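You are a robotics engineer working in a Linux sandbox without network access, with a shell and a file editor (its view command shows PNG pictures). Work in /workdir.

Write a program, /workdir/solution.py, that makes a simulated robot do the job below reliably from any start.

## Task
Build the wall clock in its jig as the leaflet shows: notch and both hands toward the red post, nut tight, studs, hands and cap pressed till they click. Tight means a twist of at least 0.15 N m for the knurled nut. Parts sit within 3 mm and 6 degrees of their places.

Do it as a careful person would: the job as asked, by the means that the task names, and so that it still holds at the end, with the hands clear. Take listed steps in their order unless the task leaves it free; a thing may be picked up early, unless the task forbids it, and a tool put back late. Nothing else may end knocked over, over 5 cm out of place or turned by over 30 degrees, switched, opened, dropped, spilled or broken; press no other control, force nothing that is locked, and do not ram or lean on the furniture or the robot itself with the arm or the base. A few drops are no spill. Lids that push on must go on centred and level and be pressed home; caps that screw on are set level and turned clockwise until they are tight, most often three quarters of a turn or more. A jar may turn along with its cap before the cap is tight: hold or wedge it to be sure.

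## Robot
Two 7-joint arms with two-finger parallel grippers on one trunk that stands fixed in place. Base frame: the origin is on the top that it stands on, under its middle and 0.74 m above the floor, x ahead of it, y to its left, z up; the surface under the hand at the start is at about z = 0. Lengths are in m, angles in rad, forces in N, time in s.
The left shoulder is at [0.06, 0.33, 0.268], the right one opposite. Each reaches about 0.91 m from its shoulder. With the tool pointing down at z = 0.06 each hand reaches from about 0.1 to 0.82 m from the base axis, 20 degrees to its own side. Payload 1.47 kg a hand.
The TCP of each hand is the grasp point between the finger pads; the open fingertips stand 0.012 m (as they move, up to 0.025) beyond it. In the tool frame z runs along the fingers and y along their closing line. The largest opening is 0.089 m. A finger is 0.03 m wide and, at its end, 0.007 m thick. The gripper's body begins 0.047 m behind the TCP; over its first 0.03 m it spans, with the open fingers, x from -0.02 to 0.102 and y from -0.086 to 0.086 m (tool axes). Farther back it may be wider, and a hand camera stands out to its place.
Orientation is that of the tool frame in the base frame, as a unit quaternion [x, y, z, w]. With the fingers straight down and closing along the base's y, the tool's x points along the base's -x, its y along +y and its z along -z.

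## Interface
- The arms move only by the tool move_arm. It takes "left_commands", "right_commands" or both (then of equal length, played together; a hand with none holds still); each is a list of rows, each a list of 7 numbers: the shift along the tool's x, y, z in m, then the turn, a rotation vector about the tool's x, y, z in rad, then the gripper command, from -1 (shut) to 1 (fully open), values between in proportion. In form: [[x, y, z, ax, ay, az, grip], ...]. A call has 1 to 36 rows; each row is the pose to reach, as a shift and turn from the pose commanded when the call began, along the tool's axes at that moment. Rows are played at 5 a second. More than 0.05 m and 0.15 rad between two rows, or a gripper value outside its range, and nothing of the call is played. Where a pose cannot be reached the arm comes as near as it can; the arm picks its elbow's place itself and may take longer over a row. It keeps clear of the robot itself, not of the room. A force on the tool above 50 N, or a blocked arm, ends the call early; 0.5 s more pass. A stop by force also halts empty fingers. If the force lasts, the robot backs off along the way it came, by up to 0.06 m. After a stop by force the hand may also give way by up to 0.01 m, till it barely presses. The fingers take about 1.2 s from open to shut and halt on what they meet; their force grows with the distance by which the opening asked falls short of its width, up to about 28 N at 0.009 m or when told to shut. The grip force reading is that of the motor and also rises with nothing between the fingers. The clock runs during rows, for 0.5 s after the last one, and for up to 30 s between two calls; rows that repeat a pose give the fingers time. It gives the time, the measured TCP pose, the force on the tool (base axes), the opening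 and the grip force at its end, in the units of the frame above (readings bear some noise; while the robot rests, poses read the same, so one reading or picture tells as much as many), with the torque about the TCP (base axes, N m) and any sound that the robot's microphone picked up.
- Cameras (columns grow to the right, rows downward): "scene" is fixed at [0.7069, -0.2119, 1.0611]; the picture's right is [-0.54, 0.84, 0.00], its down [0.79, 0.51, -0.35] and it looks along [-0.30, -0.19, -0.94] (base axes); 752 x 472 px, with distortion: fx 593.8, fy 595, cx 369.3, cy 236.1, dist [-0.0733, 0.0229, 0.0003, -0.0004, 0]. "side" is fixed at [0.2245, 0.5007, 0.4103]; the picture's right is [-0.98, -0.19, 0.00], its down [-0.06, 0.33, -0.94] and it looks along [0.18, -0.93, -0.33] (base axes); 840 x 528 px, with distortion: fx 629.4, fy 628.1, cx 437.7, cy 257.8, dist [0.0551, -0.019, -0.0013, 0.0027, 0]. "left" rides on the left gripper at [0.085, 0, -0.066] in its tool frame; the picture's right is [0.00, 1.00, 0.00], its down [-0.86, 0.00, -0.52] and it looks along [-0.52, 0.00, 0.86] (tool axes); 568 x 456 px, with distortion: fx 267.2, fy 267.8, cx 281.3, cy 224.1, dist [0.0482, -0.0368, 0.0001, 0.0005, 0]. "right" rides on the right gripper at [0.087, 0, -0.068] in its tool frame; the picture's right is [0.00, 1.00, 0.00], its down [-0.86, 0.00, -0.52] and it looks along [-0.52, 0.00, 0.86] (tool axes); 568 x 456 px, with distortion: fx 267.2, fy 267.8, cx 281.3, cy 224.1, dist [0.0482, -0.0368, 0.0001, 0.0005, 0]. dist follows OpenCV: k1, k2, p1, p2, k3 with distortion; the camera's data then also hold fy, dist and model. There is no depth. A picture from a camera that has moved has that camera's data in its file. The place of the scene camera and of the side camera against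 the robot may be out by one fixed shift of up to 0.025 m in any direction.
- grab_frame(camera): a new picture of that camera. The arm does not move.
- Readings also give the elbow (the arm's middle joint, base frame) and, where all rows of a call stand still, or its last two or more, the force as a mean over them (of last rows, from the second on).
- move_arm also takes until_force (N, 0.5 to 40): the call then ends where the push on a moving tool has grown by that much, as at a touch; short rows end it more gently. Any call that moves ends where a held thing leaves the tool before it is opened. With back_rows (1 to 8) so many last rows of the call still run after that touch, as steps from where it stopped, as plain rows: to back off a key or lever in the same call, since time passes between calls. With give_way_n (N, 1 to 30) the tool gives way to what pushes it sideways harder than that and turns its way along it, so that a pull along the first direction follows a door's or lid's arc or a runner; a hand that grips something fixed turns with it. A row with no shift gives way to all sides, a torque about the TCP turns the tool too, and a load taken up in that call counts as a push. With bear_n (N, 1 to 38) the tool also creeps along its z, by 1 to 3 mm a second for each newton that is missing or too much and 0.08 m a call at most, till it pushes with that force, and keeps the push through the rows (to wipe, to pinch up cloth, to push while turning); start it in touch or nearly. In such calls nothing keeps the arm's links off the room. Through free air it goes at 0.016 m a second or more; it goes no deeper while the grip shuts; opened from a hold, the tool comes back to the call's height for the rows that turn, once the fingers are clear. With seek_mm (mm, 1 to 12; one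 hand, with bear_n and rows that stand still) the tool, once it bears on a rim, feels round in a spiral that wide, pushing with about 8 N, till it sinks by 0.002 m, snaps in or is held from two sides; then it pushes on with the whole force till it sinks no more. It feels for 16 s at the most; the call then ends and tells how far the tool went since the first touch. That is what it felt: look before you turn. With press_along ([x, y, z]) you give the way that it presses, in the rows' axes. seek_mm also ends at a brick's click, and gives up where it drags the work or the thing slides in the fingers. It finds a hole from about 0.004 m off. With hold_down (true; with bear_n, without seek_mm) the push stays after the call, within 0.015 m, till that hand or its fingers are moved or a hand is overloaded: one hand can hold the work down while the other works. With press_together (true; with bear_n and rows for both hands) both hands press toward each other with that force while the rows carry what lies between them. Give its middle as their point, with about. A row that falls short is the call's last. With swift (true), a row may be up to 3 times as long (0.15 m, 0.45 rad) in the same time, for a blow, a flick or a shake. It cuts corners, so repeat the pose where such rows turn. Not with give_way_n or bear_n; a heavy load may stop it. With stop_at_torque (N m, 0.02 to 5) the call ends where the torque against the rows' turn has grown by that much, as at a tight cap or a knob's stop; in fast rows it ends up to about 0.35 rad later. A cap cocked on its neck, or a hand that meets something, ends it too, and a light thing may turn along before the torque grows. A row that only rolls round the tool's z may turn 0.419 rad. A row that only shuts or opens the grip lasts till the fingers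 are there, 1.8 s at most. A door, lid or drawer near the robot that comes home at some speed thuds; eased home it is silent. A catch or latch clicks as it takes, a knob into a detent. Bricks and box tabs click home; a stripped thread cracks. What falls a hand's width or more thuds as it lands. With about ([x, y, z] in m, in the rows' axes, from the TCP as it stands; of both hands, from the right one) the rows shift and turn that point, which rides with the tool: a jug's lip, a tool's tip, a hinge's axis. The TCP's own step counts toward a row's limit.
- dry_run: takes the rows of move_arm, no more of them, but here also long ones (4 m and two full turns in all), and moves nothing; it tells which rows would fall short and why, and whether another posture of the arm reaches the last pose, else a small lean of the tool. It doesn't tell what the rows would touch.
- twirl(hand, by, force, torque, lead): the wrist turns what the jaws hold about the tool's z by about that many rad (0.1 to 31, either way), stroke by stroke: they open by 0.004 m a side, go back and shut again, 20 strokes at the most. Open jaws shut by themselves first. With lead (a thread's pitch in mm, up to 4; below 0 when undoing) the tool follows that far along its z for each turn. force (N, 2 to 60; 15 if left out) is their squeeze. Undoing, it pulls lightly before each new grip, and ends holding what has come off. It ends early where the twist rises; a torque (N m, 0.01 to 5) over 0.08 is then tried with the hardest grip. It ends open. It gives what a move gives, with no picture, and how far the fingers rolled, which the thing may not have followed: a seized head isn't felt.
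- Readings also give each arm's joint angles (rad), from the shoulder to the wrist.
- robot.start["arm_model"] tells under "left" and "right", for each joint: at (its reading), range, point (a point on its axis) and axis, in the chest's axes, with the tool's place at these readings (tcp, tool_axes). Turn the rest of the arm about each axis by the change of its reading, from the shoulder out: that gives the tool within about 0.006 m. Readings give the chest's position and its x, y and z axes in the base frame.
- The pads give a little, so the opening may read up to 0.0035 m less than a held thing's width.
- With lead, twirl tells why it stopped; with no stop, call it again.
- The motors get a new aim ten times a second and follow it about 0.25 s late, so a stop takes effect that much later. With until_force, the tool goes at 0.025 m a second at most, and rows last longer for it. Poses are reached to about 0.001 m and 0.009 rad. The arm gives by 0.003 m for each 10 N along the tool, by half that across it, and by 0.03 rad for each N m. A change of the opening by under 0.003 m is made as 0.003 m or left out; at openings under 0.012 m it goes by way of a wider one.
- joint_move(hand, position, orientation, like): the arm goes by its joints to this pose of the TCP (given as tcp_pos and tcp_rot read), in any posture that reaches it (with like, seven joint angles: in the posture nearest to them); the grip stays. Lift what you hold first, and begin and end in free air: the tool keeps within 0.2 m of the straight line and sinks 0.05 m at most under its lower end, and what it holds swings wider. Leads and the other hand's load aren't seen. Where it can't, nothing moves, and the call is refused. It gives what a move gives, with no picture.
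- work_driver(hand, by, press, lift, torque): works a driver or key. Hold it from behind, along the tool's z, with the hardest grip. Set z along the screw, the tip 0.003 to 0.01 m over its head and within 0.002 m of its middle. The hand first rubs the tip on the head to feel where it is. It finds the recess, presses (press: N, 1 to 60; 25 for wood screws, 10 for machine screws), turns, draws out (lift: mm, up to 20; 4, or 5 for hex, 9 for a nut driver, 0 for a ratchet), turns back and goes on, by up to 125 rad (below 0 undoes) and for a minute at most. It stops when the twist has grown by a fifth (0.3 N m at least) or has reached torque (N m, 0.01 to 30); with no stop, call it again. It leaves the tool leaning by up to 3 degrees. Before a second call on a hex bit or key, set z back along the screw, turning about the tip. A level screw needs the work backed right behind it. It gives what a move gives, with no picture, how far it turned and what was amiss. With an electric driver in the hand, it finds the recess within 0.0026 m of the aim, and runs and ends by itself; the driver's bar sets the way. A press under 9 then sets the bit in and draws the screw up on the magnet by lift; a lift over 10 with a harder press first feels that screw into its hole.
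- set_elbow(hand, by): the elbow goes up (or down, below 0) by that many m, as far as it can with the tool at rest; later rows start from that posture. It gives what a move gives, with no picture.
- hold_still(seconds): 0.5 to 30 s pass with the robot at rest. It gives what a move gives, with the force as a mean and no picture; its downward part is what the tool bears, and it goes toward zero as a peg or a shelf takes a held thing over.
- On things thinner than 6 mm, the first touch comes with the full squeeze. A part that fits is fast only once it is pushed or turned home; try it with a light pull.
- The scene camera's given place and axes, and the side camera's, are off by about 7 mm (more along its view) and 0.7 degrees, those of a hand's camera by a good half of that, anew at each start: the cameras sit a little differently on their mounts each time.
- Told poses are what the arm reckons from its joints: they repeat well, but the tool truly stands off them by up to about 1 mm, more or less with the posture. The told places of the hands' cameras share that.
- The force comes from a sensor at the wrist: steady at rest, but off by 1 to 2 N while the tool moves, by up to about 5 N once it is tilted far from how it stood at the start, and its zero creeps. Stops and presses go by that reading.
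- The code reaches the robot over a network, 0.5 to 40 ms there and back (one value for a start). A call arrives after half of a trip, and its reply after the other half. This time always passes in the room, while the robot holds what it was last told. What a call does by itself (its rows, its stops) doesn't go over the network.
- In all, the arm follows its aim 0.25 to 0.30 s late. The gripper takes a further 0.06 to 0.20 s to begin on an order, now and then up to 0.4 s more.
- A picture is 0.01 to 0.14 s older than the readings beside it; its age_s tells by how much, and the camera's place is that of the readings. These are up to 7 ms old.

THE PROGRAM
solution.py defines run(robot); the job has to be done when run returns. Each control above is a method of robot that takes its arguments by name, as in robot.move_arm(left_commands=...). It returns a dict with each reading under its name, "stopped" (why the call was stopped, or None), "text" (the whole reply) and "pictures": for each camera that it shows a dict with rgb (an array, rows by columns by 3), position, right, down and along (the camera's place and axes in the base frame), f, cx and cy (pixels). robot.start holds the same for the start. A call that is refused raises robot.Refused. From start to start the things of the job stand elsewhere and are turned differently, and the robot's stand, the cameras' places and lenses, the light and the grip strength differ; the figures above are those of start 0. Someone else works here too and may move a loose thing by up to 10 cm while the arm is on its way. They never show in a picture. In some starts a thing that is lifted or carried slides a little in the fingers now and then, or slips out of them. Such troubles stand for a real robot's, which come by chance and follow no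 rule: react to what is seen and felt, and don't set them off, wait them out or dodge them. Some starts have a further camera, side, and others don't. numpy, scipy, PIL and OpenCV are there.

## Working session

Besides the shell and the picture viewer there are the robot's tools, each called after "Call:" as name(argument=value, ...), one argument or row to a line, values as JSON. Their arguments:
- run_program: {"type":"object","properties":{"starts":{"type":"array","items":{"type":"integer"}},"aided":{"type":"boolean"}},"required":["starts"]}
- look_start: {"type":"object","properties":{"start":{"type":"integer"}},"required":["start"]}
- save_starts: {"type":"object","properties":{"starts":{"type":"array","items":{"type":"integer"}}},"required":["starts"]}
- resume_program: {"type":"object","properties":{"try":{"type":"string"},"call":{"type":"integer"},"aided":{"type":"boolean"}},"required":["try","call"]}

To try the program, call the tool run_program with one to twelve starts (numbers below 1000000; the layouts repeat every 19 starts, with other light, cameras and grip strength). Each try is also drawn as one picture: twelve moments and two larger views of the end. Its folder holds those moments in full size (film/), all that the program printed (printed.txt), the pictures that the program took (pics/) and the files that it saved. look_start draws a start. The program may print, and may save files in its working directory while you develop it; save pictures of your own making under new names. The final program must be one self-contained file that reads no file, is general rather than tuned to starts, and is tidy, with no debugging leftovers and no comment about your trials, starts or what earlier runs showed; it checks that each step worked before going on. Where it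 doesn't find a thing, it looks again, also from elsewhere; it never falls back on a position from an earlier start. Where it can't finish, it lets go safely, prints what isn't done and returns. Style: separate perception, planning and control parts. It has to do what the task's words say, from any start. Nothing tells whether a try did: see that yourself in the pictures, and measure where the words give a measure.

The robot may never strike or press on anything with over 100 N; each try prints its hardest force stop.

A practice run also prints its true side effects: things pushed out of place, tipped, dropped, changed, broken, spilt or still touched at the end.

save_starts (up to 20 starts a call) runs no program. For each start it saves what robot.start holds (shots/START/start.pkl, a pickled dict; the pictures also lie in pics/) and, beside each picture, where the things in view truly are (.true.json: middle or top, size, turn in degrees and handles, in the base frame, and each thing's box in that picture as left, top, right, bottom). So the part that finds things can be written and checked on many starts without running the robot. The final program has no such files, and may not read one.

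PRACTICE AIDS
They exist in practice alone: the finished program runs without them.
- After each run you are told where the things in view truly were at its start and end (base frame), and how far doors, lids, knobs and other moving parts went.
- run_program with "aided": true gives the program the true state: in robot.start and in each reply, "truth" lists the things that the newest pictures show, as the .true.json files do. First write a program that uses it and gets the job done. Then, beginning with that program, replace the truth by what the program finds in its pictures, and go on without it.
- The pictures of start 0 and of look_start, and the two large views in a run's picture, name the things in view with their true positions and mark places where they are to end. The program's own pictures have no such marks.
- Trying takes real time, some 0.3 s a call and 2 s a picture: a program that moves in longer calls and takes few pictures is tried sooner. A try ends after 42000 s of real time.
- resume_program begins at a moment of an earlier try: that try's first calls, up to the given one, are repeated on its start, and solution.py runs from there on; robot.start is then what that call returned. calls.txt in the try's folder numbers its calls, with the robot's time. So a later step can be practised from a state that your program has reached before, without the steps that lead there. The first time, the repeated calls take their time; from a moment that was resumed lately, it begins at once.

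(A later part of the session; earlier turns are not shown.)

```bash
cd /workdir && cat src/45_rig.py
```

```text
class Rig:
    """The working arm with its camera and its load, moving among the things on the bench."""

    SIGHTING_OFFSETS = [(-0.05, 0, 0), (-0.03, 0.04, 0), (-0.03, -0.04, 0), (0, 0.045, 0), (0, -0.045, 0), (0, 0, -0.01)]

    def __init__(self, arm, bench):
        self.arm, self.bench = arm, bench
        self.mount = np.eye(4)
        self.load = None
        self.dropped = None  # what has slipped out, and where
        self.snaps_at_take = 0
        self.misses = []  # the grasps in which the fingers have failed to get a thing

    @property
    def load_pose(self):
        return self.arm.pose @ self.load.held

    @property
    def has_taken(self):
        """Whether the last grasp has lifted its thing, even if that has since slipped out."""
        return self.load is not None or self.dropped is not None

    def balls(self, opening=None):
        balls = gripper_balls(self.arm.opening if opening is None else opening)
        return balls if self.load is None else np.r_[balls, self.load.balls()]

    def rate(self, chains, margin=0.004, opening=None, solids=None):
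        """For each chain of poses, the cost of passing it, and the postures along it."""
        solids = self.bench.obstacles() if solids is None else solids
        if not len(chains):
            return np.zeros(0), []
        rated = self.arm.planner.postures(chains, self.balls(opening), solids, self.arm.posture, margin, 0.1 if self.load else 0.03)
        return np.array([cost for cost, _ in rated]), [postures for _, postures in rated]

    def travel(self, posture, pose, roam):
        """Goes through free air to a pose, in this posture, and tells whether it got there."""
        arm = self.arm
        for _ in range(2):
            route = arm.planner.path(arm.posture, posture, self.balls(), self.bench.obstacles(), bool(self.load), roam)
            if route is None:
                log('no path', roam)  #DBG
                return False
            arrived = arm.follow(route, pose)
            self.check_load()
            if arm.reply["stopped"]:
                self.bench.surprises.append(Ball(arm.pose[:3, 3] + 0.05 * unit((pose - arm.pose)[:3, 3]), 0.03))
                raise Trouble("the arm ran into something")
            if arrived:
                return True
        return False

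    def go(self, chains, margin=0.004, bias=0.0, opening=None, solids=None, roam=True):
        """Goes to the start of the best chain of poses that the arm can pass, and tells which it is, or None.

        It makes a detour only if it can't get to any of the best in a plain way."""
        costs, postures = self.rate(chains, margin, opening, solids)
        best = list(np.argsort(costs + bias)[:min(4, np.isfinite(costs).sum())])
        for roaming, index in list(itertools.product(sorted({False, roam}), best)):
            if index in best and self.travel(postures[index][0], chains[index][0], roaming):
                if len(chains[index]) == 1 or self.arm.can_pass(chains[index][1:]):
                    return index
                best.remove(index)
        log('NO WAY', len(chains), np.isfinite(costs).sum())  #DBG
        return None

    def reach(self, chains, place_name, **options):
        index = self.go(chains, **options)
        if index is None:
            raise Trouble(f"the arm found no way to {place_name}")
        return index

    def withdraw(self, target, stride):
        """Goes straight to a pose in free air, even if the report of a lost load cuts the move short."""
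        if not self.arm.move(target, stride) and self.arm.lost_load:
            self.arm.move(target, stride)

    def rise(self, height):
        """Lifts the tool until the fingertips stand at least at this height."""
        missing = height - lowest_corner(self.arm.aim)
        if missing > 0.002:
            self.withdraw(shifted(self.arm.aim, missing * Z), 0.02)

    # Looking

    def view(self):
        self.arm.wait(0.5)
        view = View(self.arm.picture(), self.mount, self.arm.pose, self.arm.opening)
        _snap(self, _caller())  #DBG
        return view

    def arm_solids(self):
        """The whole arm as it stands, for the pictures of a fixed camera."""
        centres, radii = self.arm.kinematics.balls(self.arm.posture, gripper_balls(self.arm.opening)[-23:])
        return self.arm.planner.own_base + self.bench.other_arm + [Ball(*ball) for ball in zip(centres[0], radii)]

    def screens(self, but=None):
        """What may hide a thing from the hand camera."""
        return self.bench.room()[1:4] + self.bench.things(but) + self.bench.other_arm + self.arm.planner.own_base

    def look_at(self, target, distance, azimuths=ALL_ROUND, elevations=(1.3,)):
        """A view of a target from one of these directions, earlier elevations preferred, or None."""
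        screens = [solid for solid in self.screens() if solid.distance(target) > 0.0045]
        for farther, lower in ((0.0, 0.0), (0.05, 0.2), (0.1, 0.2)):
            options = [(viewpoint(target, distance + farther, azimuth, elevation - lower), 0.4 * rank)
                       for rank, elevation in enumerate(elevations) for azimuth in azimuths]
            options = [option for option in options if not hidden(screens, place(option[0], CAMERA_PLACE), target[None], 0.004)[0]]
            if self.go([[pose] for pose, _ in options], 0.008, np.array([bias for _, bias in options])) is not None:
                return self.view()
        return None

    def look_twice(self, target, distance, elevations):
        """Views of a target from two sides, as far as the arm gets there."""
        first = self.look_at(target, distance, ALL_ROUND, elevations)
        if first is None:
            return []
        second = self.look_at(target, distance, other_sides(first, target), elevations)
        return [first] if second is None else [first, second]

    # Taking and setting down

    def approach(self, grasps, but, margin, bias=0.0):
        """Brings the open hand over the best of the grasps. Gives its index and two views of the part, or None."""
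        solids = self.bench.obstacles(but)
        costs = np.array([grasp.cost + 3 * sum(map(grasp.likeness, self.misses)) for grasp in grasps]) + bias
        for opening in {grasp.width + grasp.gap for grasp in grasps}:
            group = [index for index, grasp in enumerate(grasps) if grasp.width + grasp.gap == opening]
            costs[group] += self.rate([grasps[index].chain() for index in group], margin, opening, solids)[0]
        for index in np.argsort(costs)[:min(3, np.isfinite(costs).sum())]:
            grasp = grasps[index]
            self.arm.set_opening(grasp.width + grasp.gap)
            chains = [[grasp.back(0.025 + 0.03 * share) @ make_pose(share * np.array(offset)) for share in (1, 0.8, 0.6, 0.4, 0.2)]
                      + grasp.chain() for offset in self.SIGHTING_OFFSETS]
            if self.go(chains, margin, 0.3 * np.arange(len(chains)), grasp.width + grasp.gap, solids) is not None:
                aside = self.view()
                if not self.arm.move(grasp.back(0.025), until_force=6):
                    raise Trouble("the hand met something on its way to a part")
                return index, [aside, self.view()]
        return None

    def take(self, grasp, thing, pose, squeeze=0.0):
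        """Lowers the hand into a grasp, shuts it to the opening `squeeze` and lifts the thing that lies at the pose."""
        arm, way, surface = self.arm, grasp.way, grasp.spare is not None
        self.misses.append(grasp)
        arm.settle(grasp.back(0.015), -0.005 * way, 0.0004)
        short = 0.015
        for _ in range(2):
            touched = arm.touch((short + 0.005 * surface) * way, 2.5 if surface else 4, 0.002)
            short = (grasp.tool[:3, 3] - arm.pose[:3, 3]) @ way
            if short < 0.0025:
                break
        log('  take: touched', touched, 'short', mm(short))  #DBG
        if short > 0.0025:
            arm.move(grasp.back(0.04))
            raise Trouble(f"the fingers met something above the {thing.name}")
        if surface and (grasp.spare or not touched):
            arm.shift(-(grasp.spare if touched else 0.005) * way)
        for _ in range(3):
            arm.set_opening(squeeze)
            if not arm.reply["stopped"]:
                break
            arm.set_opening(grasp.width + grasp.gap)
        arm.wait(0.5)
        origin, caught = arm.pose, -0.0035 < arm.opening - grasp.width < 0.0025
        if caught:
            arm.lost_load = False
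            self.misses.pop()
            self.load, self.snaps_at_take = Load(thing, squared(inverse(origin) @ pose), arm.opening, origin), arm.snaps
            log('  held', mm((inverse(origin) @ pose)[:3, 3]), mm(arm.opening))  #DBG
        else:
            arm.set_opening(grasp.width + grasp.gap)
        self.withdraw(grasp.back(0.035), 0.012)
        if not caught:
            raise Trouble(f"the fingers missed the {thing.name}")
        self.check_load()

    def check_load(self, look=False):
        """Raises Trouble if what the hand held has left it, or has turned in it.

        The opening tells little about the soft rubber washer, so that is looked for, on any doubt or on request."""
        arm, load = self.arm, self.load
        if load is None or not (look or arm.lost_load or arm.opening < load.width - 0.0017):
            return
        if not look:
            arm.wait(1.5)
        if load.thing is RUBBER and shows_rubber(self.view(), self.load_pose):
            arm.lost_load, load.width = False, arm.opening
            return
        arm.lost_load = False
        if arm.opening > arm.asked_opening + 0.003:
            load.width = arm.opening
            raise Trouble(f"the {load.thing.name} turned in the fingers")
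        self.dropped, self.load = (load.thing, self.load_pose[:3, 3]), None
        raise Trouble(f"the {load.thing.name} slipped out of the fingers")

    def release(self, gap=0.008):
        width, self.load = self.load.width, None
        self.arm.set_opening(width + gap)
        self.arm.lost_load = False

    def set_down(self, tools, solids=None, bias=0.0):
        """Puts the load down with the tool at the best of these poses, and tells where it then lies."""
        chains = [[tool @ make_pose(-0.04 * Z), shifted(tool, 0.006 * Z)] for tool in tools]
        tool = tools[self.reach(chains, "a place to set its load down", margin=0.0, bias=bias, solids=solids)]
        self.arm.move(shifted(tool, 0.008 * Z), until_force=5)
        self.arm.touch(-0.011 * Z, 2.5)
        self.check_load()
        pose = self.load_pose
        self.release()
        self.arm.move(self.arm.aim @ make_pose(-0.04 * Z))
        return pose

    # Fitting

    def insert(self, seat, search, start, force=2.5, doubt=None, tries=9):
        """Lowers the load from the height `start` to its seat, trying offsets until it has passed all barriers.

        With `doubt` the tool feels round for the hole, unless the load is through by that much already."""
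        arm, offset = self.arm, np.zeros(3)
        for _ in range(tries):
            above = seat @ flat_pose(*offset, start - seat[2, 3])
            arm.settle(above @ inverse(self.load.held), 0.004 * Z, about=self.load.held[:3, 3])
            self.check_load()
            landed = inverse(seat) @ self.load_pose
            for _ in range(3):
                touched = arm.touch((seat[2, 3] - 0.002 - self.load_pose[2, 3]) * Z, force)
                height = self.load_pose[2, 3]
                near_seat = search.is_through(height) and height < seat[2, 3] + 0.008
                if not touched or search.explains(height) or near_seat:
                    break
            log('  insert', self.load.thing.name, 'offset', mm(landed[:2, 3]), round(np.degrees(yaw_of(landed)), 2), 'stop', mm(height), touched)  #DBG
            if doubt and not search.is_through(height + doubt):
                arm.seek()
                log('  seek', mm((inverse(seat) @ self.load_pose)[:2, 3]), mm(self.load_pose[2, 3]))  #DBG
            self.check_load()
            if search.is_through(self.load_pose[2, 3]) and np.linalg.norm((self.load_pose - seat)[:2, 3]) < 0.0065:
                return
            if 'peek' in _LOG: _LOG['peek']('stopped')  #DBG
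            offset = search.stopped((*landed[:2, 3], yaw_of(landed)), height)
            arm.shift((start - self.load_pose[2, 3]) * Z, stride=0.005)
        raise Trouble(f"the {self.load.thing.name} did not go on")

    def press_home(self, tools, opening, point, share):
        """Presses with the fingertips, which touch at each of these tool poses.

        The push acts on the line that lies by `share` of the way from the tool's axis to the point.
        Tells whether the fingers met anything."""
        arm, snaps = self.arm, self.arm.snaps
        arm.set_opening(opening)
        nearest = min(tools, key=lambda tool: np.linalg.norm(turn_of(inverse(tool) @ arm.aim)))
        step = inverse(nearest) @ arm.aim
        if np.linalg.norm(step[:2, 3]) > 0.005 or np.linalg.norm(turn_of(step)) > 0.3:
            chains = [[shifted(tool, 0.035 * Z), shifted(tool, 0.016 * Z)] for tool in tools]
            nearest = tools[self.reach(chains, "a part that is to be pressed", margin=0.001)]
        arm.settle(shifted(nearest, 0.014 * Z), 0.005 * Z, 0.0004)
        unloaded = arm.wrench
        for _ in range(2):
            touched = arm.touch((nearest[2, 3] - 0.004 - arm.aim[2, 3]) * Z, 2.5)
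            if not touched or arm.pose[2, 3] < nearest[2, 3] + 0.003:
                break
        log('  press from', mm(arm.pose[:3, 3] - nearest[:3, 3]), touched)  #DBG
        if touched:
            arm.press(unloaded, 0.006, share * place(inverse(nearest), point)[1])
        arm.move(shifted(nearest, 0.03 * Z))
        return touched or arm.snaps > snaps
```

```bash
cd /workdir && cat src/47_scout.py
```

```text
class Scout:
    """Takes the hand camera where it is needed to find and measure things, and enters them on the bench's map."""

    def __init__(self, rig):
        self.rig, self.bench = rig, rig.bench
        self.missing = [STUD_BODY] * 4 + [NUT_BODY, CAP_BODY]  # loose parts that have yet to be found
        self.scene_mount, self.scene_quality = None, 0.45

    def calibrate(self):
        """Measures the jig and, with it, how the hand camera sits on its mount. Gives the views that it took."""
        rig, bench, views = self.rig, self.bench, []
        overview = rig.look_at(place(bench.jig, (0.02, 0, 0.11)), 0.24, elevations=(1.4, 1.2))
        if overview is not None:
            turns = np.radians(np.arange(-15, 16, 1.5))
            bench.jig = search([overview], JIG_MARKS, (-0.07, -0.07), (0.07, 0.07), turns, bench.jig, 0.003)[0][1]
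        first = yaw_of(rig.arm.pose)
        for quarter in range(4):
            azimuths = first + quarter * np.pi / 2 + np.array([0.0, -0.3, 0.3])
            aside = (0.045 - 0.03 * quarter) * heading(azimuths[0] + np.pi / 2)
            target = place(bench.jig, (0.012, 0.012, 0.068)) + aside
            views.append(rig.look_at(target, 0.19, azimuths, (1.3, 1.05) if quarter % 2 else (0.95, 1.2)))
        views = [view for view in views if view is not None]
        if len(views) >= 3:
            guess = best_turn(views, jig_outline(), bench.jig, np.radians(np.arange(-21, 22, 3)), 27, jig_solids)
            if self.adopt_calibration(*calibrate(views, guess)):
                return views
        raise Trouble("the jig could not be measured")

    def adopt_calibration(self, mount, jig, support):
        log('calib', mm(mount[:3, 3]), np.degrees(turn_of(mount)), mm(jig[:3, 3]), np.degrees(yaw_of(jig)), support)  #DBG
        if support > 0.7:
            self.rig.mount, self.bench.jig, self.bench.shaft = mount, jig, jig
        return support > 0.7

    def survey(self, views=(), low=Bench.AREA_LOW, high=Bench.AREA_HIGH, sweep=0):
        """Adds views from above until the open spots of a part of the work area have been seen twice.

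        Each later sweep looks from other sides and from lower down."""
        bench, rig, views = self.bench, self.rig, list(views)
        solids = rig.screens() + ([leaflet_solid(bench.jig @ flat_pose(0.25, 0))] if bench.leaflet is None else [])
        spots = bench.surface(0.025, low, high, sweep == 2).reshape(-1, 3) + 0.012 * Z
        spots = spots[distance_to(solids, spots) > 0.005]
        targets = [np.linspace(start + 0.13, end - 0.13, int((end - start) / 0.18) + 1) for start, end in zip(low, high)]
        poses = [viewpoint(place(bench.jig, target), 0.3 - 0.04 * min(sweep, 1), azimuth + 0.4 * sweep, (1.4, 1.05, 0.8)[sweep % 3])
                 for azimuth in np.arange(6) * np.pi / 3 for target in lattice(*targets, 0.0)]
        poses = [pose for pose, cost in zip(poses, rig.rate([[pose] for pose in poses], 0.015)[0]) if cost < 1.8]

        def covered(view):
            return view.sees(spots, solids, 0.004) & (np.linalg.norm(spots - view.eye, axis=1) < 0.42)

        example = views[0] if views else rig.view()
        covers = [covered(example.moved_to(pose)) for pose in poses]
        seen = sum(covered(view) * 1 for view in views) + np.zeros(len(spots))
        for _ in range(10):
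            gains = np.array([np.mean(cover * np.select([seen == 0, seen == 1], [1.0, 0.4])) for cover in covers])
            if gains.max(initial=0) < 0.02:
                break
            picks = np.argsort(-gains)[:8]
            index = rig.go([[poses[pick]] for pick in picks], 0.015, -4 * gains[picks] / gains.max(), roam=False)
            if index is not None:
                views.append(rig.view())
                seen += covers[picks[index]]
                log('survey', gains[picks[index]], np.mean(seen == 0), np.mean(seen == 1))  #DBG
            for pick in sorted(picks if index is None else picks[[index]], reverse=True):
                del poses[pick], covers[pick]
        return views

    def take_stock(self, views):
        """Finds the leaflet, the parts board, the face and the loose parts."""
        bench = self.bench
        for sweep in range(3):
            views = self.survey(views if sweep == 0 else (), sweep=sweep)
            if sweep == 0 and not self.adopt_calibration(*calibrate(views, bench.jig, (4, 0))):
                views = [view.remounted(self.rig.mount) for view in views]
            if bench.leaflet is None:
                leaflet, support = find_leaflet(views, bench.jig, jig_solids(bench.jig))
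                log('leaflet', mm(place(inverse(bench.jig), leaflet[:3, 3])), support)  #DBG
                bench.leaflet = leaflet if support > 0.3 else None
            if bench.board is None:
                self.enter_board(views)
            if bench.face is None:
                self.enter_face(views)
            if bench.board is not None and bench.face is not None:
                self.enter_items(views, bench.surface(0.002))
                if not self.missing or sweep > 0:
                    return
        raise Trouble("the parts board or the clock face was not found")

    def enter_board(self, views, low=Bench.AREA_LOW, high=Bench.AREA_HIGH):
        bench = self.bench
        board, support = find_board(views, bench.jig, low, high, jig_solids(bench.jig), bench.waiting or BOARD_PARTS, bench.board)
        log('board', mm(place(inverse(bench.jig), board[:3, 3])), np.degrees(yaw_of(inverse(bench.jig) @ board)), support)  #DBG
        if support > 0.45:
            bench.place_board(board)

    def enter_face(self, views):
        bench = self.bench
        face, support = find_face(views, bench.jig, Bench.AREA_LOW, Bench.AREA_HIGH, jig_solids(bench.jig))
        log('face', mm(place(inverse(bench.jig), face[:3, 3])), np.degrees(yaw_of(inverse(bench.jig) @ face)), support)  #DBG
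        if support > 0.55:
            bench.face = face
            bench.stand = face[:2, 3] if bench.stand is None else bench.stand

    def enter_items(self, views, grid):
        items = find_items(views, grid, self.rig.screens(), self.missing, self.bench.loose)
        for item in items:
            self.bench.loose.append(item)
            self.missing.remove(item.body)
        log('missing', [body.name for body in self.missing])  #DBG
        return items

    def enter_part(self, views, grid, part):
        """Looks closely at the spots at which the views may show a flat part."""
        bench = self.bench
        solids = self.rig.screens(bench.board) + [item.ball for item in bench.loose]
        for guess in match_part(views, grid, solids, part)[:3]:
            middle = place(guess, part.middle)
            views = self.rig.look_twice(middle, 0.17, (1.25, 1.05))
            corner = place(inverse(bench.jig), middle)[:2] - 0.06
            closer = match_part(views, bench.surface(0.001, corner, corner + 0.12, middle[2] < POST_TOP), solids, part)
            if len(views) < 2 or not closer:
                continue
            pose, support = locate_part(views, closer[0], self.rig.screens(), part)
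            in_sight = np.mean([view.sees(place(pose, part.corners), self.rig.screens()) for view in views])
            log('stray', part.name, mm(place(inverse(bench.jig), pose[:3, 3])), pose[:3, 2], support, in_sight, mm(bench.gap_under(part, pose)))  #DBG
            _tell(self.rig, part, pose)  #DBG
            if support > 0.6 and in_sight > 0.5 and abs(bench.gap_under(part, pose)) < 0.004:
                bench.waiting[part] = bench.resting(part, pose)
                return

    def look_for(self, thing, near=None):
        """Searches for a loose or a flat part, first round the point where it was last seen and then everywhere."""
        areas = [(Bench.AREA_LOW, Bench.AREA_HIGH, sweep) for sweep in range(3)]
        if near is not None:
            middle = place(inverse(self.bench.jig), near)[:2]
            areas = [(middle - 0.135, middle + 0.135, sweep) for sweep in range(3)] + areas
        count = self.missing.count(thing)
        for low, high, sweep in areas:
            views, grid = self.survey((), low, high, sweep), self.bench.surface(0.002, low, high, sweep == 2)
            if isinstance(thing, Body):
                for item in self.enter_items(views, grid):
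                    self.confirm(item)
            else:
                self.enter_part(views, grid, thing)
            if self.missing.count(thing) < count or thing in self.bench.waiting:
                return
        raise Trouble(f"a {thing.name} was not found")

    def track(self, part):
        """Finds a flat part that is not where it was: the whole board may have been moved, or the part alone."""
        bench = self.bench
        last, middle = bench.waiting[part][:3, 3], place(inverse(bench.jig), bench.board[:3, 3])[:2]
        self.enter_board(self.survey((), middle - 0.19, middle + 0.19), middle - 0.12, middle + 0.12)
        if np.linalg.norm(bench.waiting[part][:3, 3] - last) < 0.003:
            del bench.waiting[part]
            self.look_for(part, last)

    def confirm(self, item):
        """Measures a loose part from close by and tells whether it is there; if not, it counts as missing."""
        views = self.rig.look_twice(item.centre, 0.15, (1.1, 1.35, 0.8))
        if not views:
            return True
        level, solids = self.bench.level_under(item), self.rig.screens() + self.bench.neighbours(item)
        pose, mismatch = locate_body(views, item.body, item.centre, level, solids, item.pose)
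        if item.body is CAP_BODY and abs(pose[2, 2]) < 0.7:  # its hole shows only from the end
            azimuths = np.arctan2(pose[1, 2], pose[0, 2]) + np.add.outer((0, np.pi), (0, -0.3, 0.3)).ravel()
            views += filter(None, [self.rig.look_at(item.centre, 0.15, azimuths, (0.8,))])
            pose, mismatch = locate_cap(views, item.centre, level, solids)
        log('inspect', item.body.name, len(views), mm(place(pose, item.body.middle) - item.centre), pose[:3, 2], mismatch)  #DBG
        _tell(self.rig, item.body, pose)  #DBG
        if mismatch < MISMATCH_LIMIT:
            item.pose = pose
        else:
            self.bench.loose.remove(item)
            self.missing.append(item.body)
        return mismatch < MISMATCH_LIMIT

    def measure_face(self):
        """Measures the face on its stand from close by; if it is not where it was, searches for it."""
        bench = self.bench
        for sweep in range(3):
            views = self.rig.look_twice(bench.face[:3, 3] + 0.006 * Z, 0.21, (1.3, 1.1))
            solids = self.rig.screens(bench.face)
            disc, _ = best_fit(views, disc_outline(), [bench.face], (0.01, 0.01, 0.001, 1e-6, 1e-6, 1e-6), solids)
            face, support = fit_face(views, turn_to_notch(views, disc, solids), solids)
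            log('face', mm(place(inverse(bench.jig), face[:3, 3])), np.degrees(turn_of(inverse(bench.jig) @ face)), support)  #DBG
            _tell(self.rig, 'face', face)  #DBG
            if support > 0.6:
                bench.face = flat_pose(*face[:2, 3], yaw_of(face), face[2, 3])
                return
            self.enter_face(self.survey(sweep=sweep))
        raise Trouble("the clock face was not found on its stand")

    def measure_dial(self, views):
        """Measures the face in the jig and tells the share of its edges that was found."""
        bench = self.bench
        guess = shifted(bench.face_seat, FACE_THICKNESS * Z) if bench.dial is None else bench.dial
        load = [Ball(self.rig.load_pose[:3, 3], 0.013)] if self.rig.load else []
        solids = bench.fittings + jig_solids(bench.jig)[3:5] + load
        dial, support = fit_face(views, guess, solids, (0.002, 0.002, 0.002, 0.005, 0.005, 0.01), 4)
        log('dial', mm(place(inverse(bench.jig), dial[:3, 3])), np.degrees(turn_of(inverse(bench.jig) @ dial)), support)  #DBG
        return dial, support

    def sight_shaft(self, stack):
        """Measures the shaft, on which the parts stand as high as `stack`, and gives the views that it took."""
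        bench = self.bench
        views = self.rig.look_twice(bench.shaft[:3, 3] + (SHAFT_TIP + 0.003) * Z, 0.135, (1.0, 1.2, 0.85))
        if stack < SHAFT_TIP - 0.008:
            shaft, support = locate_shaft(views, bench.shaft, stack, [])
            log('shaft', mm(place(inverse(bench.jig), shaft[:3, 3])), support, len(views))  #DBG
            if support > 0.5 and len(views) == 2 and np.linalg.norm((shaft - bench.jig)[:2, 3]) < 0.003:
                bench.shaft = flat_pose(*shaft[:2, 3], yaw_of(bench.jig))
        return views

    def measure_seated(self, part):
        """How a part on the shaft lies relative to its seat, and the share of its edges that was found."""
        views, seat = self.sight_shaft(part.seat + part.height + 0.001), self.bench.seat(part)
        pose, support = locate_seated(views, seat, jig_solids(self.bench.shaft)[3:4], part)
        log('seated', part.name, mm(place(inverse(seat), pose[:3, 3])), np.degrees(turn_of(inverse(seat) @ pose)), support)  #DBG
        _tell(self.rig, part, seat)  #DBG
        return inverse(seat) @ pose, support

    def align_scene_camera(self):
        """Corrects the fixed camera's place by the jig, if it now sees the jig better than before."""
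        view, jig = View(self.rig.arm.picture("scene")), self.bench.jig
        _snap(self.rig, 'scene')  #DBG
        solids = jig_solids(jig) + self.rig.arm_solids()
        seen, support = fit_outline([view], jig_outline(), jig, solids, (0.02, 0.02, 0.015, 1e-6, 1e-6, 0.015), 24)
        quality = support * np.mean(view.sees(place(jig, ring(0.06, POST_TOP)), self.rig.arm_solids()))
        log('scene', mm((seen - jig)[:3, 3]), np.degrees(yaw_of(inverse(jig) @ seen)), support, quality)  #DBG
        if quality > self.scene_quality:
            self.scene_mount, self.scene_quality = inverse(view.told) @ jig @ inverse(seen) @ view.told, quality

    def sight_held_face(self):
        """Corrects the face's pose in the fingers if the fixed camera shows that it has slid."""
        rig = self.rig
        if self.scene_mount is None:
            return
        rig.arm.wait(0.5)
        view, expected = View(rig.arm.picture("scene"), self.scene_mount), rig.load_pose @ make_pose(FACE_THICKNESS * Z)
        _snap(self.rig, 'heldface')  #DBG
        face, support = fit_face([view], expected, rig.arm_solids(), (0.005, 0.005, 1e-6, 1e-6, 1e-6, 0.05), 6)
        slide = inverse(expected) @ face
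        log('held face', mm(slide[:3, 3]), np.degrees(yaw_of(slide)), support, 'at', mm(place(inverse(self.bench.jig), face[:3, 3])))  #DBG
        _tell(self.rig, 'face', expected)  #DBG
        if support > 0.6 and np.linalg.norm(slide[:2, 3]) + 0.1 * abs(yaw_of(slide)) > 0.002:
            rig.load.held = rig.load.held @ slide

    def sight_held_hand(self):
        """Corrects the turn of a clock hand in the fingers, and tells whether its blade showed clearly."""
        rig, view = self.rig, self.rig.view()
        part, expected, spreads = rig.load.thing, rig.load_pose, (0.002, 0.0005, 0.001, 0.01, 0.03, 0.03)
        fits = [fit_outline([view], part_outline(part), expected @ flat_pose(0, 0, turn), (), spreads, 3, margin=0.0)
                for turn in np.radians(np.arange(-15, 16, 3))]
        pose, support = max(fits, key=lambda fit: fit[1])
        log('in hand', part.name, np.degrees(turn_of(inverse(expected) @ pose)), np.round([fit[1] for fit in fits], 2))  #DBG
        _tell(rig, part, expected)  #DBG
        clear = support > max(0.6, min(fit[1] for fit in fits) + 0.15)
        if clear:
            rig.load.held = rig.load.held @ flat_pose(0, 0, yaw_of(inverse(expected) @ pose))
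        return clear

    def sees_stud(self, index):
        """Whether a stud stands in this hole; where one view leaves doubt, it looks again from another side."""
        head, pose = Body("head", STUD_BODY.pieces[:1]), shifted(self.bench.hole(index), 0.001 * Z)
        azimuths, seen = ALL_ROUND, False
        for _ in range(3):
            view = self.rig.look_at(place(pose, head.middle), 0.14, azimuths, (1.1, 1.3))
            if view is None:
                break
            patch = Patch(view, head, place(pose, head.middle), [])
            if patch.usable:
                fitted, mismatch = fit_body([patch], head, pose, (0.0003, 0.0003, 0.0005, 0.02, 0.02))
                log('stud', index, mm((fitted - pose)[:3, 3]), mismatch)  #DBG
                _tell(self.rig, STUD_BODY, pose)  #DBG
                if mismatch < 0.15 and patch.yellowness > 0.55 and np.linalg.norm((fitted - pose)[:3, 3]) < 0.0035:
                    return True
                seen = True
            azimuths = other_sides(view, pose[:3, 3])
        return not seen
```

```bash
cd /workdir && cat src/40_control.py src/34_grasps.py
```

```text
# ======================================================================================================================
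# Control
# ======================================================================================================================

class Arm:
    """Moves one arm and keeps its latest readings."""

    HARDEST_PRESS = 45

    def __init__(self, robot, side):
        self.robot, self.side = robot, side
        self.reply = robot.start
        self.kinematics = Kinematics(robot.start, side)
        self.planner = Planner(self.kinematics)
        self.aim = self.pose
        self.grip = self.grip_for(self.opening)
        self.snaps = 0  # how many have been heard
        self.lost_load = False

    @property
    def pose(self):
        return make_pose(self.reading("tcp_pos"), Rotation.from_quat(self.reading("tcp_rot")).as_matrix())

    @property
    def posture(self):
        return self.reading("joint angles")

    @property
    def opening(self):
        return float(self.reading("gripper_width"))

    @property
    def asked_opening(self):
        return (self.grip + 1) / 2 * FULL_OPENING

    @property
    def wrench(self):
        return np.r_[self.reading("wrist_force"), self.reading("wrist_torque")]

    def reading(self, name):
        return np.array(self.reply[f"{self.side}_{name}"], float)

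    @staticmethod
    def grip_for(opening):
        return float(np.clip(2 * opening / FULL_OPENING - 1, -1, 1))

    def call(self, control, aim, **arguments):
        """Runs a control and keeps track of the commanded pose, from which the next rows count."""
        _LOG['calls'] += 1  #DBG
        self.reply = getattr(self.robot, control)(**arguments)
        _LOG['t'] = self.reply['t']  #DBG
        self.snaps += "snap" in str(self.reply.get("heard"))
        self.lost_load |= "left the tool" in str(self.reply["stopped"])
        miss = np.eye(4) if aim is None else inverse(aim) @ self.pose
        off_course = np.linalg.norm(miss[:3, 3]) > 0.0016 or np.linalg.norm(turn_of(miss)) > 0.02
        self.aim = self.pose if aim is None or off_course else aim
        log('   ', control, {k: v for k, v in arguments.items() if 'commands' not in k and k not in ('position', 'orientation', 'like', 'hand')} or '', 'p', mm(self.pose[:3, 3]), 'OFF %s %.3f' % (mm(miss[:3, 3]), np.linalg.norm(turn_of(miss))) if off_course else '', 'F', self.wrench[:3], 'w', mm(self.opening), ' | '.join(l for l in self.reply['text'].split('\n') if not l.startswith(('t:', 'left_', 'right_', 'chest')) and 'joints allow' not in l))  #DBG
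        if 'hook' in _LOG: _LOG['hook'](self)  #DBG
        return self.reply

    def rows(self, poses):
        steps = inverse(self.aim) @ np.array(poses)
        return {f"{self.side}_commands": [[*map(float, step[:3, 3]), *map(float, turn_of(step)), self.grip] for step in steps]}

    def play(self, poses, **options):
        """Passes the poses, one a row."""
        return self.call("move_arm", poses[-1], **self.rows(poses), **options)

    def can_pass(self, poses):
        """Whether the robot itself expects to get through these poses from where it stands."""
        _LOG['calls'] += 1  #DBG
        text = self.robot.dry_run(**self.rows(poses))["text"]
        if "would fall short" in text: log('DRY', text[text.find('would fall'):][:200])  #DBG
        return "would fall short" not in text

    def line(self, target, stride=0.03, swing=0.12, about=(0, 0, 0)):
        """Poses that lead from the commanded pose to the target while the tool's point `about` goes straight."""
        start, end = self.aim @ make_pose(about), target @ make_pose(about)
        step = inverse(start) @ end
        shift, turn = step[:3, 3], turn_of(step)
        count = int(np.ceil(max(np.linalg.norm(shift) / stride, np.linalg.norm(turn) / swing, 1)))
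        count = max(min(count, 34), int(np.linalg.norm(shift) / 0.04) + 1, int(np.linalg.norm(turn) / 0.13) + 1)
        return [start @ make_pose(shift * share, turn * share) @ make_pose(-np.array(about))
                for share in np.arange(1, count + 1) / count]

    def move(self, target, stride=0.03, swing=0.12, about=(0, 0, 0), rest=0, **options):
        """Goes straight to the target pose and tells whether it got there."""
        poses = self.line(target, stride, swing, about)
        reply = self.play(poses + poses[-1:] * rest, **options)
        return not reply["stopped"] and np.linalg.norm(self.pose[:3, 3] - target[:3, 3]) < 0.003

    def shift(self, shift, **options):
        return self.move(shifted(self.aim, shift), **options)

    def settle(self, target, away, tolerance=0.00025, about=(0, 0, 0)):
        """Comes up to the target from `away` again and again until the tool's point `about` lands squarely on it."""
        axis, wanted = unit(away), place(target, about)
        aim = target
        for attempt in range(8):
            self.play(self.line(shifted(aim, away)) + [aim, aim])
            miss = place(self.pose, about) - wanted
            across = miss - axis * (miss @ axis)
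            if np.linalg.norm(across) < tolerance * (1 + attempt / 6) or self.lost_load:
                break
            aim = shifted(aim, -across * (0.8 if np.linalg.norm(across) > 0.0006 else 0.35))

    def touch(self, shift, force=3.0, stride=0.001):
        """Feels along the shift and tells whether it met something."""
        target = shifted(self.aim, shift)
        start = self.aim
        touched = bool(self.play(self.line(target, stride), until_force=force)["stopped"])
        if touched:
            way = unit(shift)
            self.aim = shifted(start, way * ((self.pose[:3, 3] - start[:3, 3]) @ way))
        return touched

    def press(self, unloaded, depth, off_centre=0.0):
        """Bears down from a touch, step by step and without sideways load, until something snaps; then eases off.

        With `off_centre` the push is shared between the open fingers so that it acts that far along the tool's y."""
        start, snaps, load = self.aim, self.snaps, np.zeros(6)
        compliance = self.kinematics.compliance(self.posture)
        lever, hinge = start[:3, :3] @ (0, off_centre, fingertip(self.opening)), start[:3, 0]
        for _ in range(20):
            push = min(4.0, self.HARDEST_PRESS + 1 - load[2]) * Z - load[:3] * (0.7, 0.7, 0)
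            imbalance = (load[3:] - np.cross(lever, load[:3])) @ hinge if off_centre else 0.0
            give = compliance @ np.r_[push, np.cross(lever, push) - imbalance * hinge]
            aim = shifted(turned(self.aim, self.aim[:3, 3], -give[3:]), -give[:3])
            reply = self.play([aim] * 3)
            load = self.wrench - unloaded
            log('  press', load, mm(self.pose[:3, 3] - start[:3, 3]), self.snaps > snaps, 'at', mm((load[3:] - np.cross(lever, load[:3])) @ hinge / max(load[2], 1)), 'turn', np.degrees(turn_of(inverse(start) @ self.pose)).round(2))  #DBG
            if reply["stopped"]:
                break
            self.aim = aim
            if self.snaps > snaps or load[2] > self.HARDEST_PRESS or start[2, 3] - self.pose[2, 3] > depth:
                break
        self.move(start, stride=0.005, swing=0.01)

    def seek(self):
        """Lets the tool feel round for a hole on whose rim its load stands."""
        self.play([self.aim] * 3, bear_n=5, seek_mm=3, press_along=[*map(float, -self.aim[2, :3])])
        self.aim = self.pose

    def set_opening(self, opening):
        self.grip = self.grip_for(opening)
        self.play([self.aim])

    def wait(self, seconds=0.6):
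        self.call("hold_still", self.aim, seconds=seconds)

    def follow(self, route, target):
        """Passes the postures of a route by joint moves and ends at the target pose; a refused leg is halved."""
        stops = []
        for first, last in zip(route, route[1:]):
            ends = self.kinematics.forward(np.linspace(first, last, 5))[:, :3, 3]
            length = np.linalg.norm(np.diff(ends, axis=0), axis=1).sum()
            sag = min(ends[0, 2], ends[-1, 2]) - ends[:, 2].min()
            count = int(max(length / 0.4, np.abs(last - first)[:6].max() / 1.3, min(sag / 0.02, 2))) + 1
            stops += list(np.linspace(first, last, count + 1)[1:])
        for _ in range(len(stops) + 30):
            pose = self.kinematics.forward(stops[0])[0] if len(stops) > 1 else target
            try:
                self.call("joint_move", pose, hand=self.side, position=[*map(float, pose[:3, 3])],
                          orientation=[*map(float, Rotation.from_matrix(pose[:3, :3]).as_quat())],
                          like=[*map(float, stops[0])])
            except self.robot.Refused:
                log('refused', traceback.format_exc(0), self.posture, stops[0])  #DBG
                if np.abs(stops[0] - self.posture).max() < 0.15:
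                    return False
                stops.insert(0, (stops[0] + self.posture) / 2)
                continue
            stray = np.abs(self.posture - stops.pop(0)).max()
            if stray > 0.25: log('POSTURE differs', stray, self.posture)  #DBG
            if self.reply["stopped"] or (stops and stray > 0.6):
                return False
            if not stops:
                return True
        return False

    def picture(self, camera=None):
        camera = camera or self.side
        _LOG['calls'] += 1  #DBG
        self.grabbed = self.robot.grab_frame(camera=camera)  #DBG
        return self.grabbed["pictures"][camera]  #DBG
        return self.robot.grab_frame(camera=camera)["pictures"][camera]


# ----------------------------------------------------------------------------------------------------------------------
# Grasps
# ----------------------------------------------------------------------------------------------------------------------

TIP = fingertip(0.015)
ALL_ROUND = np.arange(12) * np.pi / 6
PAD_END = TIP - 0.002
STUD_OFFSET = -0.0115  # a stud is held at the pads' edge, so that its pin stands clear of the fingers


@dataclass
class Grasp:
    tool: np.ndarray
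    width: float  # of the part between the pads
    gap: float = 0.011  # by how much more the jaws are open before they shut
    cost: float = 0.0
    spare: float = 0.001  # the fingertips feel for what the part lies on and stay this far off it; None if they don't
    from_above: bool = False  # whether the hand comes straight down rather than along its fingers

    @property
    def way(self):
        return -Z if self.from_above else self.tool[:3, 2]

    def back(self, distance):
        return shifted(self.tool, -distance * self.way)

    def chain(self):
        """Above the part, and at the part with enough lift for the clearance from its support not to count."""
        return [self.back(0.025), shifted(self.tool, 0.0025 * Z)]

    def likeness(self, other):
        """1 if the fingers stand as in the other grasp; near 0 if they are elsewhere or turned by half a radian."""
        step = inverse(self.tool) @ other.tool
        return np.exp((abs(step[1, 1]) + step[2, 2] - 2) / 0.04 - (np.linalg.norm(step[:3, 3]) / 0.02) ** 2)

    def following(self, old, new):
        """The grasp after its part has turned out to lie at the new pose rather than the old one."""
        tool = turned(self.tool, old[:3, 3], turn_of(new @ inverse(old)) * Z)
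        return replace(self, tool=shifted(tool, (new - old)[:3, 3] * (1, 1, 0)))


def fingers_at(point, yaw, lean=0.0, offset=0.0):
    """The tool pose that has a point between the fingertips, `offset` from their middle toward the camera."""
    return hand_down(point, yaw, lean) @ make_pose((-offset, 0, -TIP))


def lowest_corner(tool):
    return place(tool, [(-FINGER_HALF_WIDTH, 0, TIP), (FINGER_HALF_WIDTH, 0, TIP)])[:, 2].min()


def squared(held):
    """The pose of a part in the tool frame once the pads have centred it and turned its flanks to themselves."""
    axis = held[:3, 2]
    if abs(axis[1]) > 0.7:
        return held
    return shifted(turned(held, held[:3, 3], np.cross(axis, unit(axis * (1, 0, 1)))), -held[1, 3] * Y)


def distinct(grasps, count, step):
    """The best grasps that differ by about this step in how the hand is turned."""
    chosen = {}
    for grasp in sorted(grasps, key=lambda grasp: grasp.cost):
        chosen.setdefault(tuple(np.round(grasp.tool[:3, ::2] / step).flat), grasp)
    return list(chosen.values())[:count]


def part_grasps(part, pose, solids, awkward=False):
    """The grasps of a flat part, however it lies, that bring the pads far enough down its edges.

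    The pads end short of the fingertips, so on a bare surface only the corners of far-leaning fingers get a hold.
    For a part in an `awkward` place, more turns, offsets and openings of the hand are tried."""
    solids = [solid for solid in solids if solid.distance(pose[:3, 3]) < 0.2]
    if part is not HANGER:
        solids += part_solids(part, pose)[1:]
    slants = [(0.0, 0.0), (-0.2, -0.009), (0.2, 0.009), (-0.6, -0.013), (0.6, 0.013), (-1.15, -0.0214)]
    slants += [(0.0, -0.011), (0.0, 0.011), (-0.9, -0.0165)] * awkward
    turns = np.arange(24) * np.pi / 12 if awkward else ALL_ROUND
    if part is HANGER or (part.blade and not awkward):
        turns = ALL_ROUND[::6]
    tilted_washer = not part.blade and abs(pose[2, 2]) < 0.9999
    along = np.arctan2(pose[1, 2], pose[0, 2]) if tilted_washer else np.arctan2(-pose[0, 1], pose[1, 1])
    sinks = np.linspace(0, max(part.height / 2 - part.tips, 0.0025), 9)
    width, grasps = 2 * part.radius, []
    for gap in (0.012, 0.005)[:1 + awkward]:
        balls = np.r_[gripper_balls(width + gap), gripper_balls(width)[:56]]
        for (rank, x), turn, (lean, offset) in itertools.product(enumerate(part.grips), turns, slants):
            edge = place(pose, x * X + np.linspace(0, part.height, 21)[:, None] * Z)
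            tool = fingers_at(edge[10], along + turn, lean, offset)
            tool = shifted(tool, (edge[10, 2] - lowest_corner(tool)) * Z)
            centres = place(tool, balls[:, :3]) - np.r_[-0.02, -0.01, sinks][:, None, None] * Z
            free = int(np.cumprod((distance_to(solids, centres) - balls[:, 3]).min(1) > -0.0005).sum()) - 2
            if free <= 0:
                continue
            tool, grounded = shifted(tool, -sinks[free - 1] * Z), free < len(sinks)
            across, upward, ahead = place(inverse(tool), edge).T
            hold = part.height * np.mean((np.abs(across) < FINGER_HALF_WIDTH) & (ahead < PAD_END))
            if hold > 0.0006:
                cost = (2.2 * abs(lean) ** 0.5 + 1500 * max(0.0018 - hold, 0) + 0.5 * grounded + 0.2 * rank
                        + 30 * abs(offset) * (lean == 0) + 1.0 * (gap < 0.01)
                        + 2.0 * abs(np.sin(turn)) * bool(part.blade) + 3 * abs(upward[-1] - upward[0]) / part.height)
                grasps.append(Grasp(tool, width, gap, cost, 0.0 if grounded else None, True))
    return distinct(grasps, 70, 0.4) if awkward else distinct(grasps, 14, 0.1)


def mounting_grasps(item, level):
    """The grasps in which a loose part can be mounted; there are none if it lies the wrong way."""
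    foot = item.centre * (1, 1, 0) + (level + 0.001) * Z
    if item.body is STUD_BODY:
        along = np.arctan2(item.axis[1], item.axis[0])
        tools = [fingers_at(foot, along, 0, STUD_OFFSET)] if abs(item.axis[2]) < 0.15 else []
    else:
        tools = [fingers_at(foot + 0.001 * Z, yaw) for yaw in ALL_ROUND] if item.axis[2] > 0.98 else []
    return [Grasp(tool, item.body.width) for tool in tools]


def regrasp(body, pose):
    """A grasp in which a loose part could be mounted once it has been let go at this pose and has come to rest."""
    axis = pose[:3, 2] * (1, 1, 0) + 1e-6 * X if body is STUD_BODY else Z
    return mounting_grasps(Item(body, axis_pose(body, place(pose, body.middle), axis)), 0.004)[0]


def bites(item):
    """The ways for the jaws to shut on a loose part: yaws, turns away from them, line of touch, width and cost."""
    body, along = item.body, np.arctan2(item.axis[1], item.axis[0])
    flank = place(item.pose, np.linspace(0, body.height, 21)[:, None] * Z)
    if abs(item.axis[2]) > 0.97:
        yield [0.0], np.arange(48) * np.pi / 24, flank, body.width, np.zeros(48)
    else:
        turns = np.array([0, -0.2, 0.2, -0.4, 0.4] if body is STUD_BODY else [0.0])
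        yield [along, along + np.pi], turns, flank, body.width, 2 * np.abs(turns)
    if body is STUD_BODY and abs(item.axis[2]) < 0.15:
        ends = place(item.pose, (body.height - STUD_PIN) / 2 * Z) + np.linspace(-0.002, 0.002, 9)[:, None] * Z
        yield [along - np.pi / 2, along + np.pi / 2], np.zeros(1), ends, body.height + STUD_PIN, np.full(1, 0.8)


def shifting_grasps(item, level, gap, solids):
    """The best grasps of any kind, the jaws open by `gap` more than the part is wide, that keep the gripper clear."""
    solids = [solid for solid in solids if solid.distance(item.centre) < 0.3]
    best_offset = STUD_OFFSET if item.body is STUD_BODY and abs(item.axis[2]) > 0.97 else 0.0
    leans = np.outer((0.3, 0.6, 0.85, 1.05), (-1, 1)).ravel().tolist() + [0.0]
    offsets = np.outer((0.006, 0.0105, 0.013), (-1, 1)).ravel().tolist() + [0.0]
    grasps = []
    for yaws, turns, touch, width, turn_costs in bites(item):
        middle, balls = touch.mean(0), gripper_balls(width + gap)
        spins = np.array([turned(np.eye(4), middle, turn * Z) for turn in turns])
        for yaw, lean, offset, lift in itertools.product(yaws, leans, offsets, (0.001, 0.003, 0.005)):
            tool = fingers_at(middle, yaw, lean, offset)
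            tool = tool @ make_pose(Z * (lowest_corner(tool) - level - lift) / np.cos(lean))
            x, _, z = place(inverse(tool), touch).T
            on_pads = (np.abs(x) < FINGER_HALF_WIDTH - 0.002) & (z < PAD_END)
            hold = np.linalg.norm(touch[-1] - touch[0]) * np.mean(on_pads)
            if hold > 0.0035:
                tools = spins @ tool
                centres = np.einsum("nab,mb->nma", tools[:, :3, :3], balls[:, :3]) + tools[:, None, :3, 3] + 0.0025 * Z
                clearances = (distance_to(solids, centres) - balls[:, 3]).min(1)
                costs = (0.8 * abs(lean) + 25 * abs(offset - best_offset) + 150 * max(0.007 - hold, 0) + turn_costs
                         + 500 * np.maximum(0.0035 - clearances, 0) + 0.0075 / gap)
                grasps += [Grasp(tools[index], width, gap, costs[index]) for index in np.flatnonzero(clearances > 0.0002)]
    return distinct(grasps, 60, 0.4)


def setting_down(thing, held):
    """The best two ways (cost, tool pose) to set a part down at the origin so that it comes to rest rightly."""
    options = []
    for lean in np.arange(-23, 17) * 0.05:
        tool = hand_down(np.zeros(3), 0.0, lean)
        tool = shifted(tool, -place(tool @ held, thing.middle))
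        underside, tilt = thing.underside(tool @ held), np.arccos(np.clip((tool @ held)[2, 2], -1, 1))
        floor = min(underside, lowest_corner(tool))
        if thing is STUD_BODY:
            tilt = max(abs(np.pi / 2 - tilt) - 0.45 * (abs(held[2, 2]) > 0.8), 0)
        elif thing not in (CAP_BODY, HOUR, MINUTE):
            tilt = min(tilt, np.pi - tilt)
        options.append((6 * tilt + 150 * (underside - floor) + 0.1 * abs(lean), shifted(tool, -floor * Z)))
    return sorted(options, key=lambda option: option[0])[:2]


def righting_costs(grasps, thing, pose):
    """For each grasp of a part that lies at the pose, how hard it would be to set it down the right way."""
    return np.array([setting_down(thing, squared(inverse(grasp.tool) @ pose))[0][0] for grasp in grasps])


@dataclass
class Pinch:
    """A way to take the face by its rim: at an angle from the notch, with the tool's y up (1) or down (-1)."""
    angle: float
    side: int

    OPENING, DEPTH, PITCH, TILT, CARRY = 0.018, 0.016, np.radians(22), np.radians(8), 0.122

    def tool(self, face, pitch=0.0, depth=DEPTH):
        out, up = heading(self.angle), self.side * Z
        rim = out * FACE_RADIUS - FACE_THICKNESS / 2 * Z
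        flat = make_pose(rim + out * (TIP - depth), np.array([np.cross(out, up), up, -out]).T)
        return face @ turned(flat, rim, pitch * np.cross(out, Z))

    def scoop(self, face, share):
        """The stand is too low for a level hand, so the hand comes in pitched and tips the face up to meet it."""
        out = heading(self.angle)
        tipped = face @ turned(np.eye(4), -out * STAND_RADIUS - FACE_THICKNESS * Z, share * self.TILT * np.cross(out, Z))
        return self.tool(tipped, (1 - share) * self.PITCH)

    def chain(self, face, seat):
        """From before the face on its stand to behind the face on its seat."""
        lifted, over = (shifted(pose, (self.CARRY - pose[2, 3]) * Z) for pose in (face, seat))
        halfway = flat_pose(*(lifted + over)[:2, 3] / 2, yaw_of(lifted + over), self.CARRY)
        return [self.tool(face, self.PITCH, -0.015), self.scoop(face, 0), self.scoop(face, 1),
                self.tool(lifted), self.tool(halfway), *self.ending(seat)]

    def ending(self, seat):
        """Over the seat, on it, and drawn back from it."""
        face = shifted(seat, FACE_THICKNESS * Z)
        return [self.tool(shifted(face, (self.CARRY - face[2, 3]) * Z)), self.tool(face), self.tool(face, depth=-0.008)]


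def notch_hook(face, turn, height, side, flip, lean):
    """The tool pose that has one finger of the jaws, open by 0.05, in the notch of a face turned on its stand."""
    upright = hand_down((0.1095, side * 0.0285, fingertip(0.05) + height), flip)
    leaning = turned(upright, (0.0945, 0, height), lean * Y)
    return face @ flat_pose(0, 0, turn) @ flat_pose(0.007 * max(-lean, 0), 0) @ leaning


class HoleSearch:
    """Works out how a held part is off from the places and heights at which it was stopped on its way down.

    Each barrier is given by the height of its top, its x in the part's frame and the play that the part has on it.
    A part that rests on a barrier may seem to be lower than that by `give`."""

    def __init__(self, barriers, spreads, give=0.0025):
        self.barriers, self.give = sorted(barriers, reverse=True), give
        random = np.random.default_rng(0)
        self.errors = random.normal(size=(4000, 3)) * spreads * random.choice([1, 2, 4], (4000, 1))
        self.weights = np.exp(-0.3 * np.linalg.norm(self.errors / np.maximum(spreads, 1e-9), axis=1))

    def is_through(self, height):
        return height < self.barriers[-1][0] - self.give

    def explains(self, height):
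        return any(abs(top - height) < 0.0018 for top, _, _ in self.barriers)

    def chances(self, offsets):
        """For each barrier, error and offset (x, y, yaw), the chance of passing."""
        x, y, yaw = np.moveaxis(self.errors + np.asarray(offsets)[..., None, :], -1, 0)
        return np.array([0.5 + 0.47 * np.tanh((play + 0.0002 - np.hypot(x, y + arm * yaw)) / 0.0003) for _, arm, play in self.barriers])

    def stopped(self, offset, height):
        """Takes a stop into account and tells the offset to try next."""
        index = int(np.argmin([abs(top - height) for top, _, _ in self.barriers]))
        chances = self.chances(offset)
        self.weights = self.weights * chances[:index].prod(0) * (1 - chances[index])
        self.weights /= self.weights.sum()
        trials = -self.errors[np.random.default_rng(0).choice(len(self.errors), 150, p=self.weights)]
        return trials[np.argmax(self.chances(trials).prod(0) @ self.weights)]


def shaft_barriers(hole, seat):
    """The steps of the shaft that a part with this hole has to pass."""
    return [(top, 0.0, max(hole - radius, 0.0003)) for radius, top in SHAFT_STEPS if top > seat + 0.002]
```

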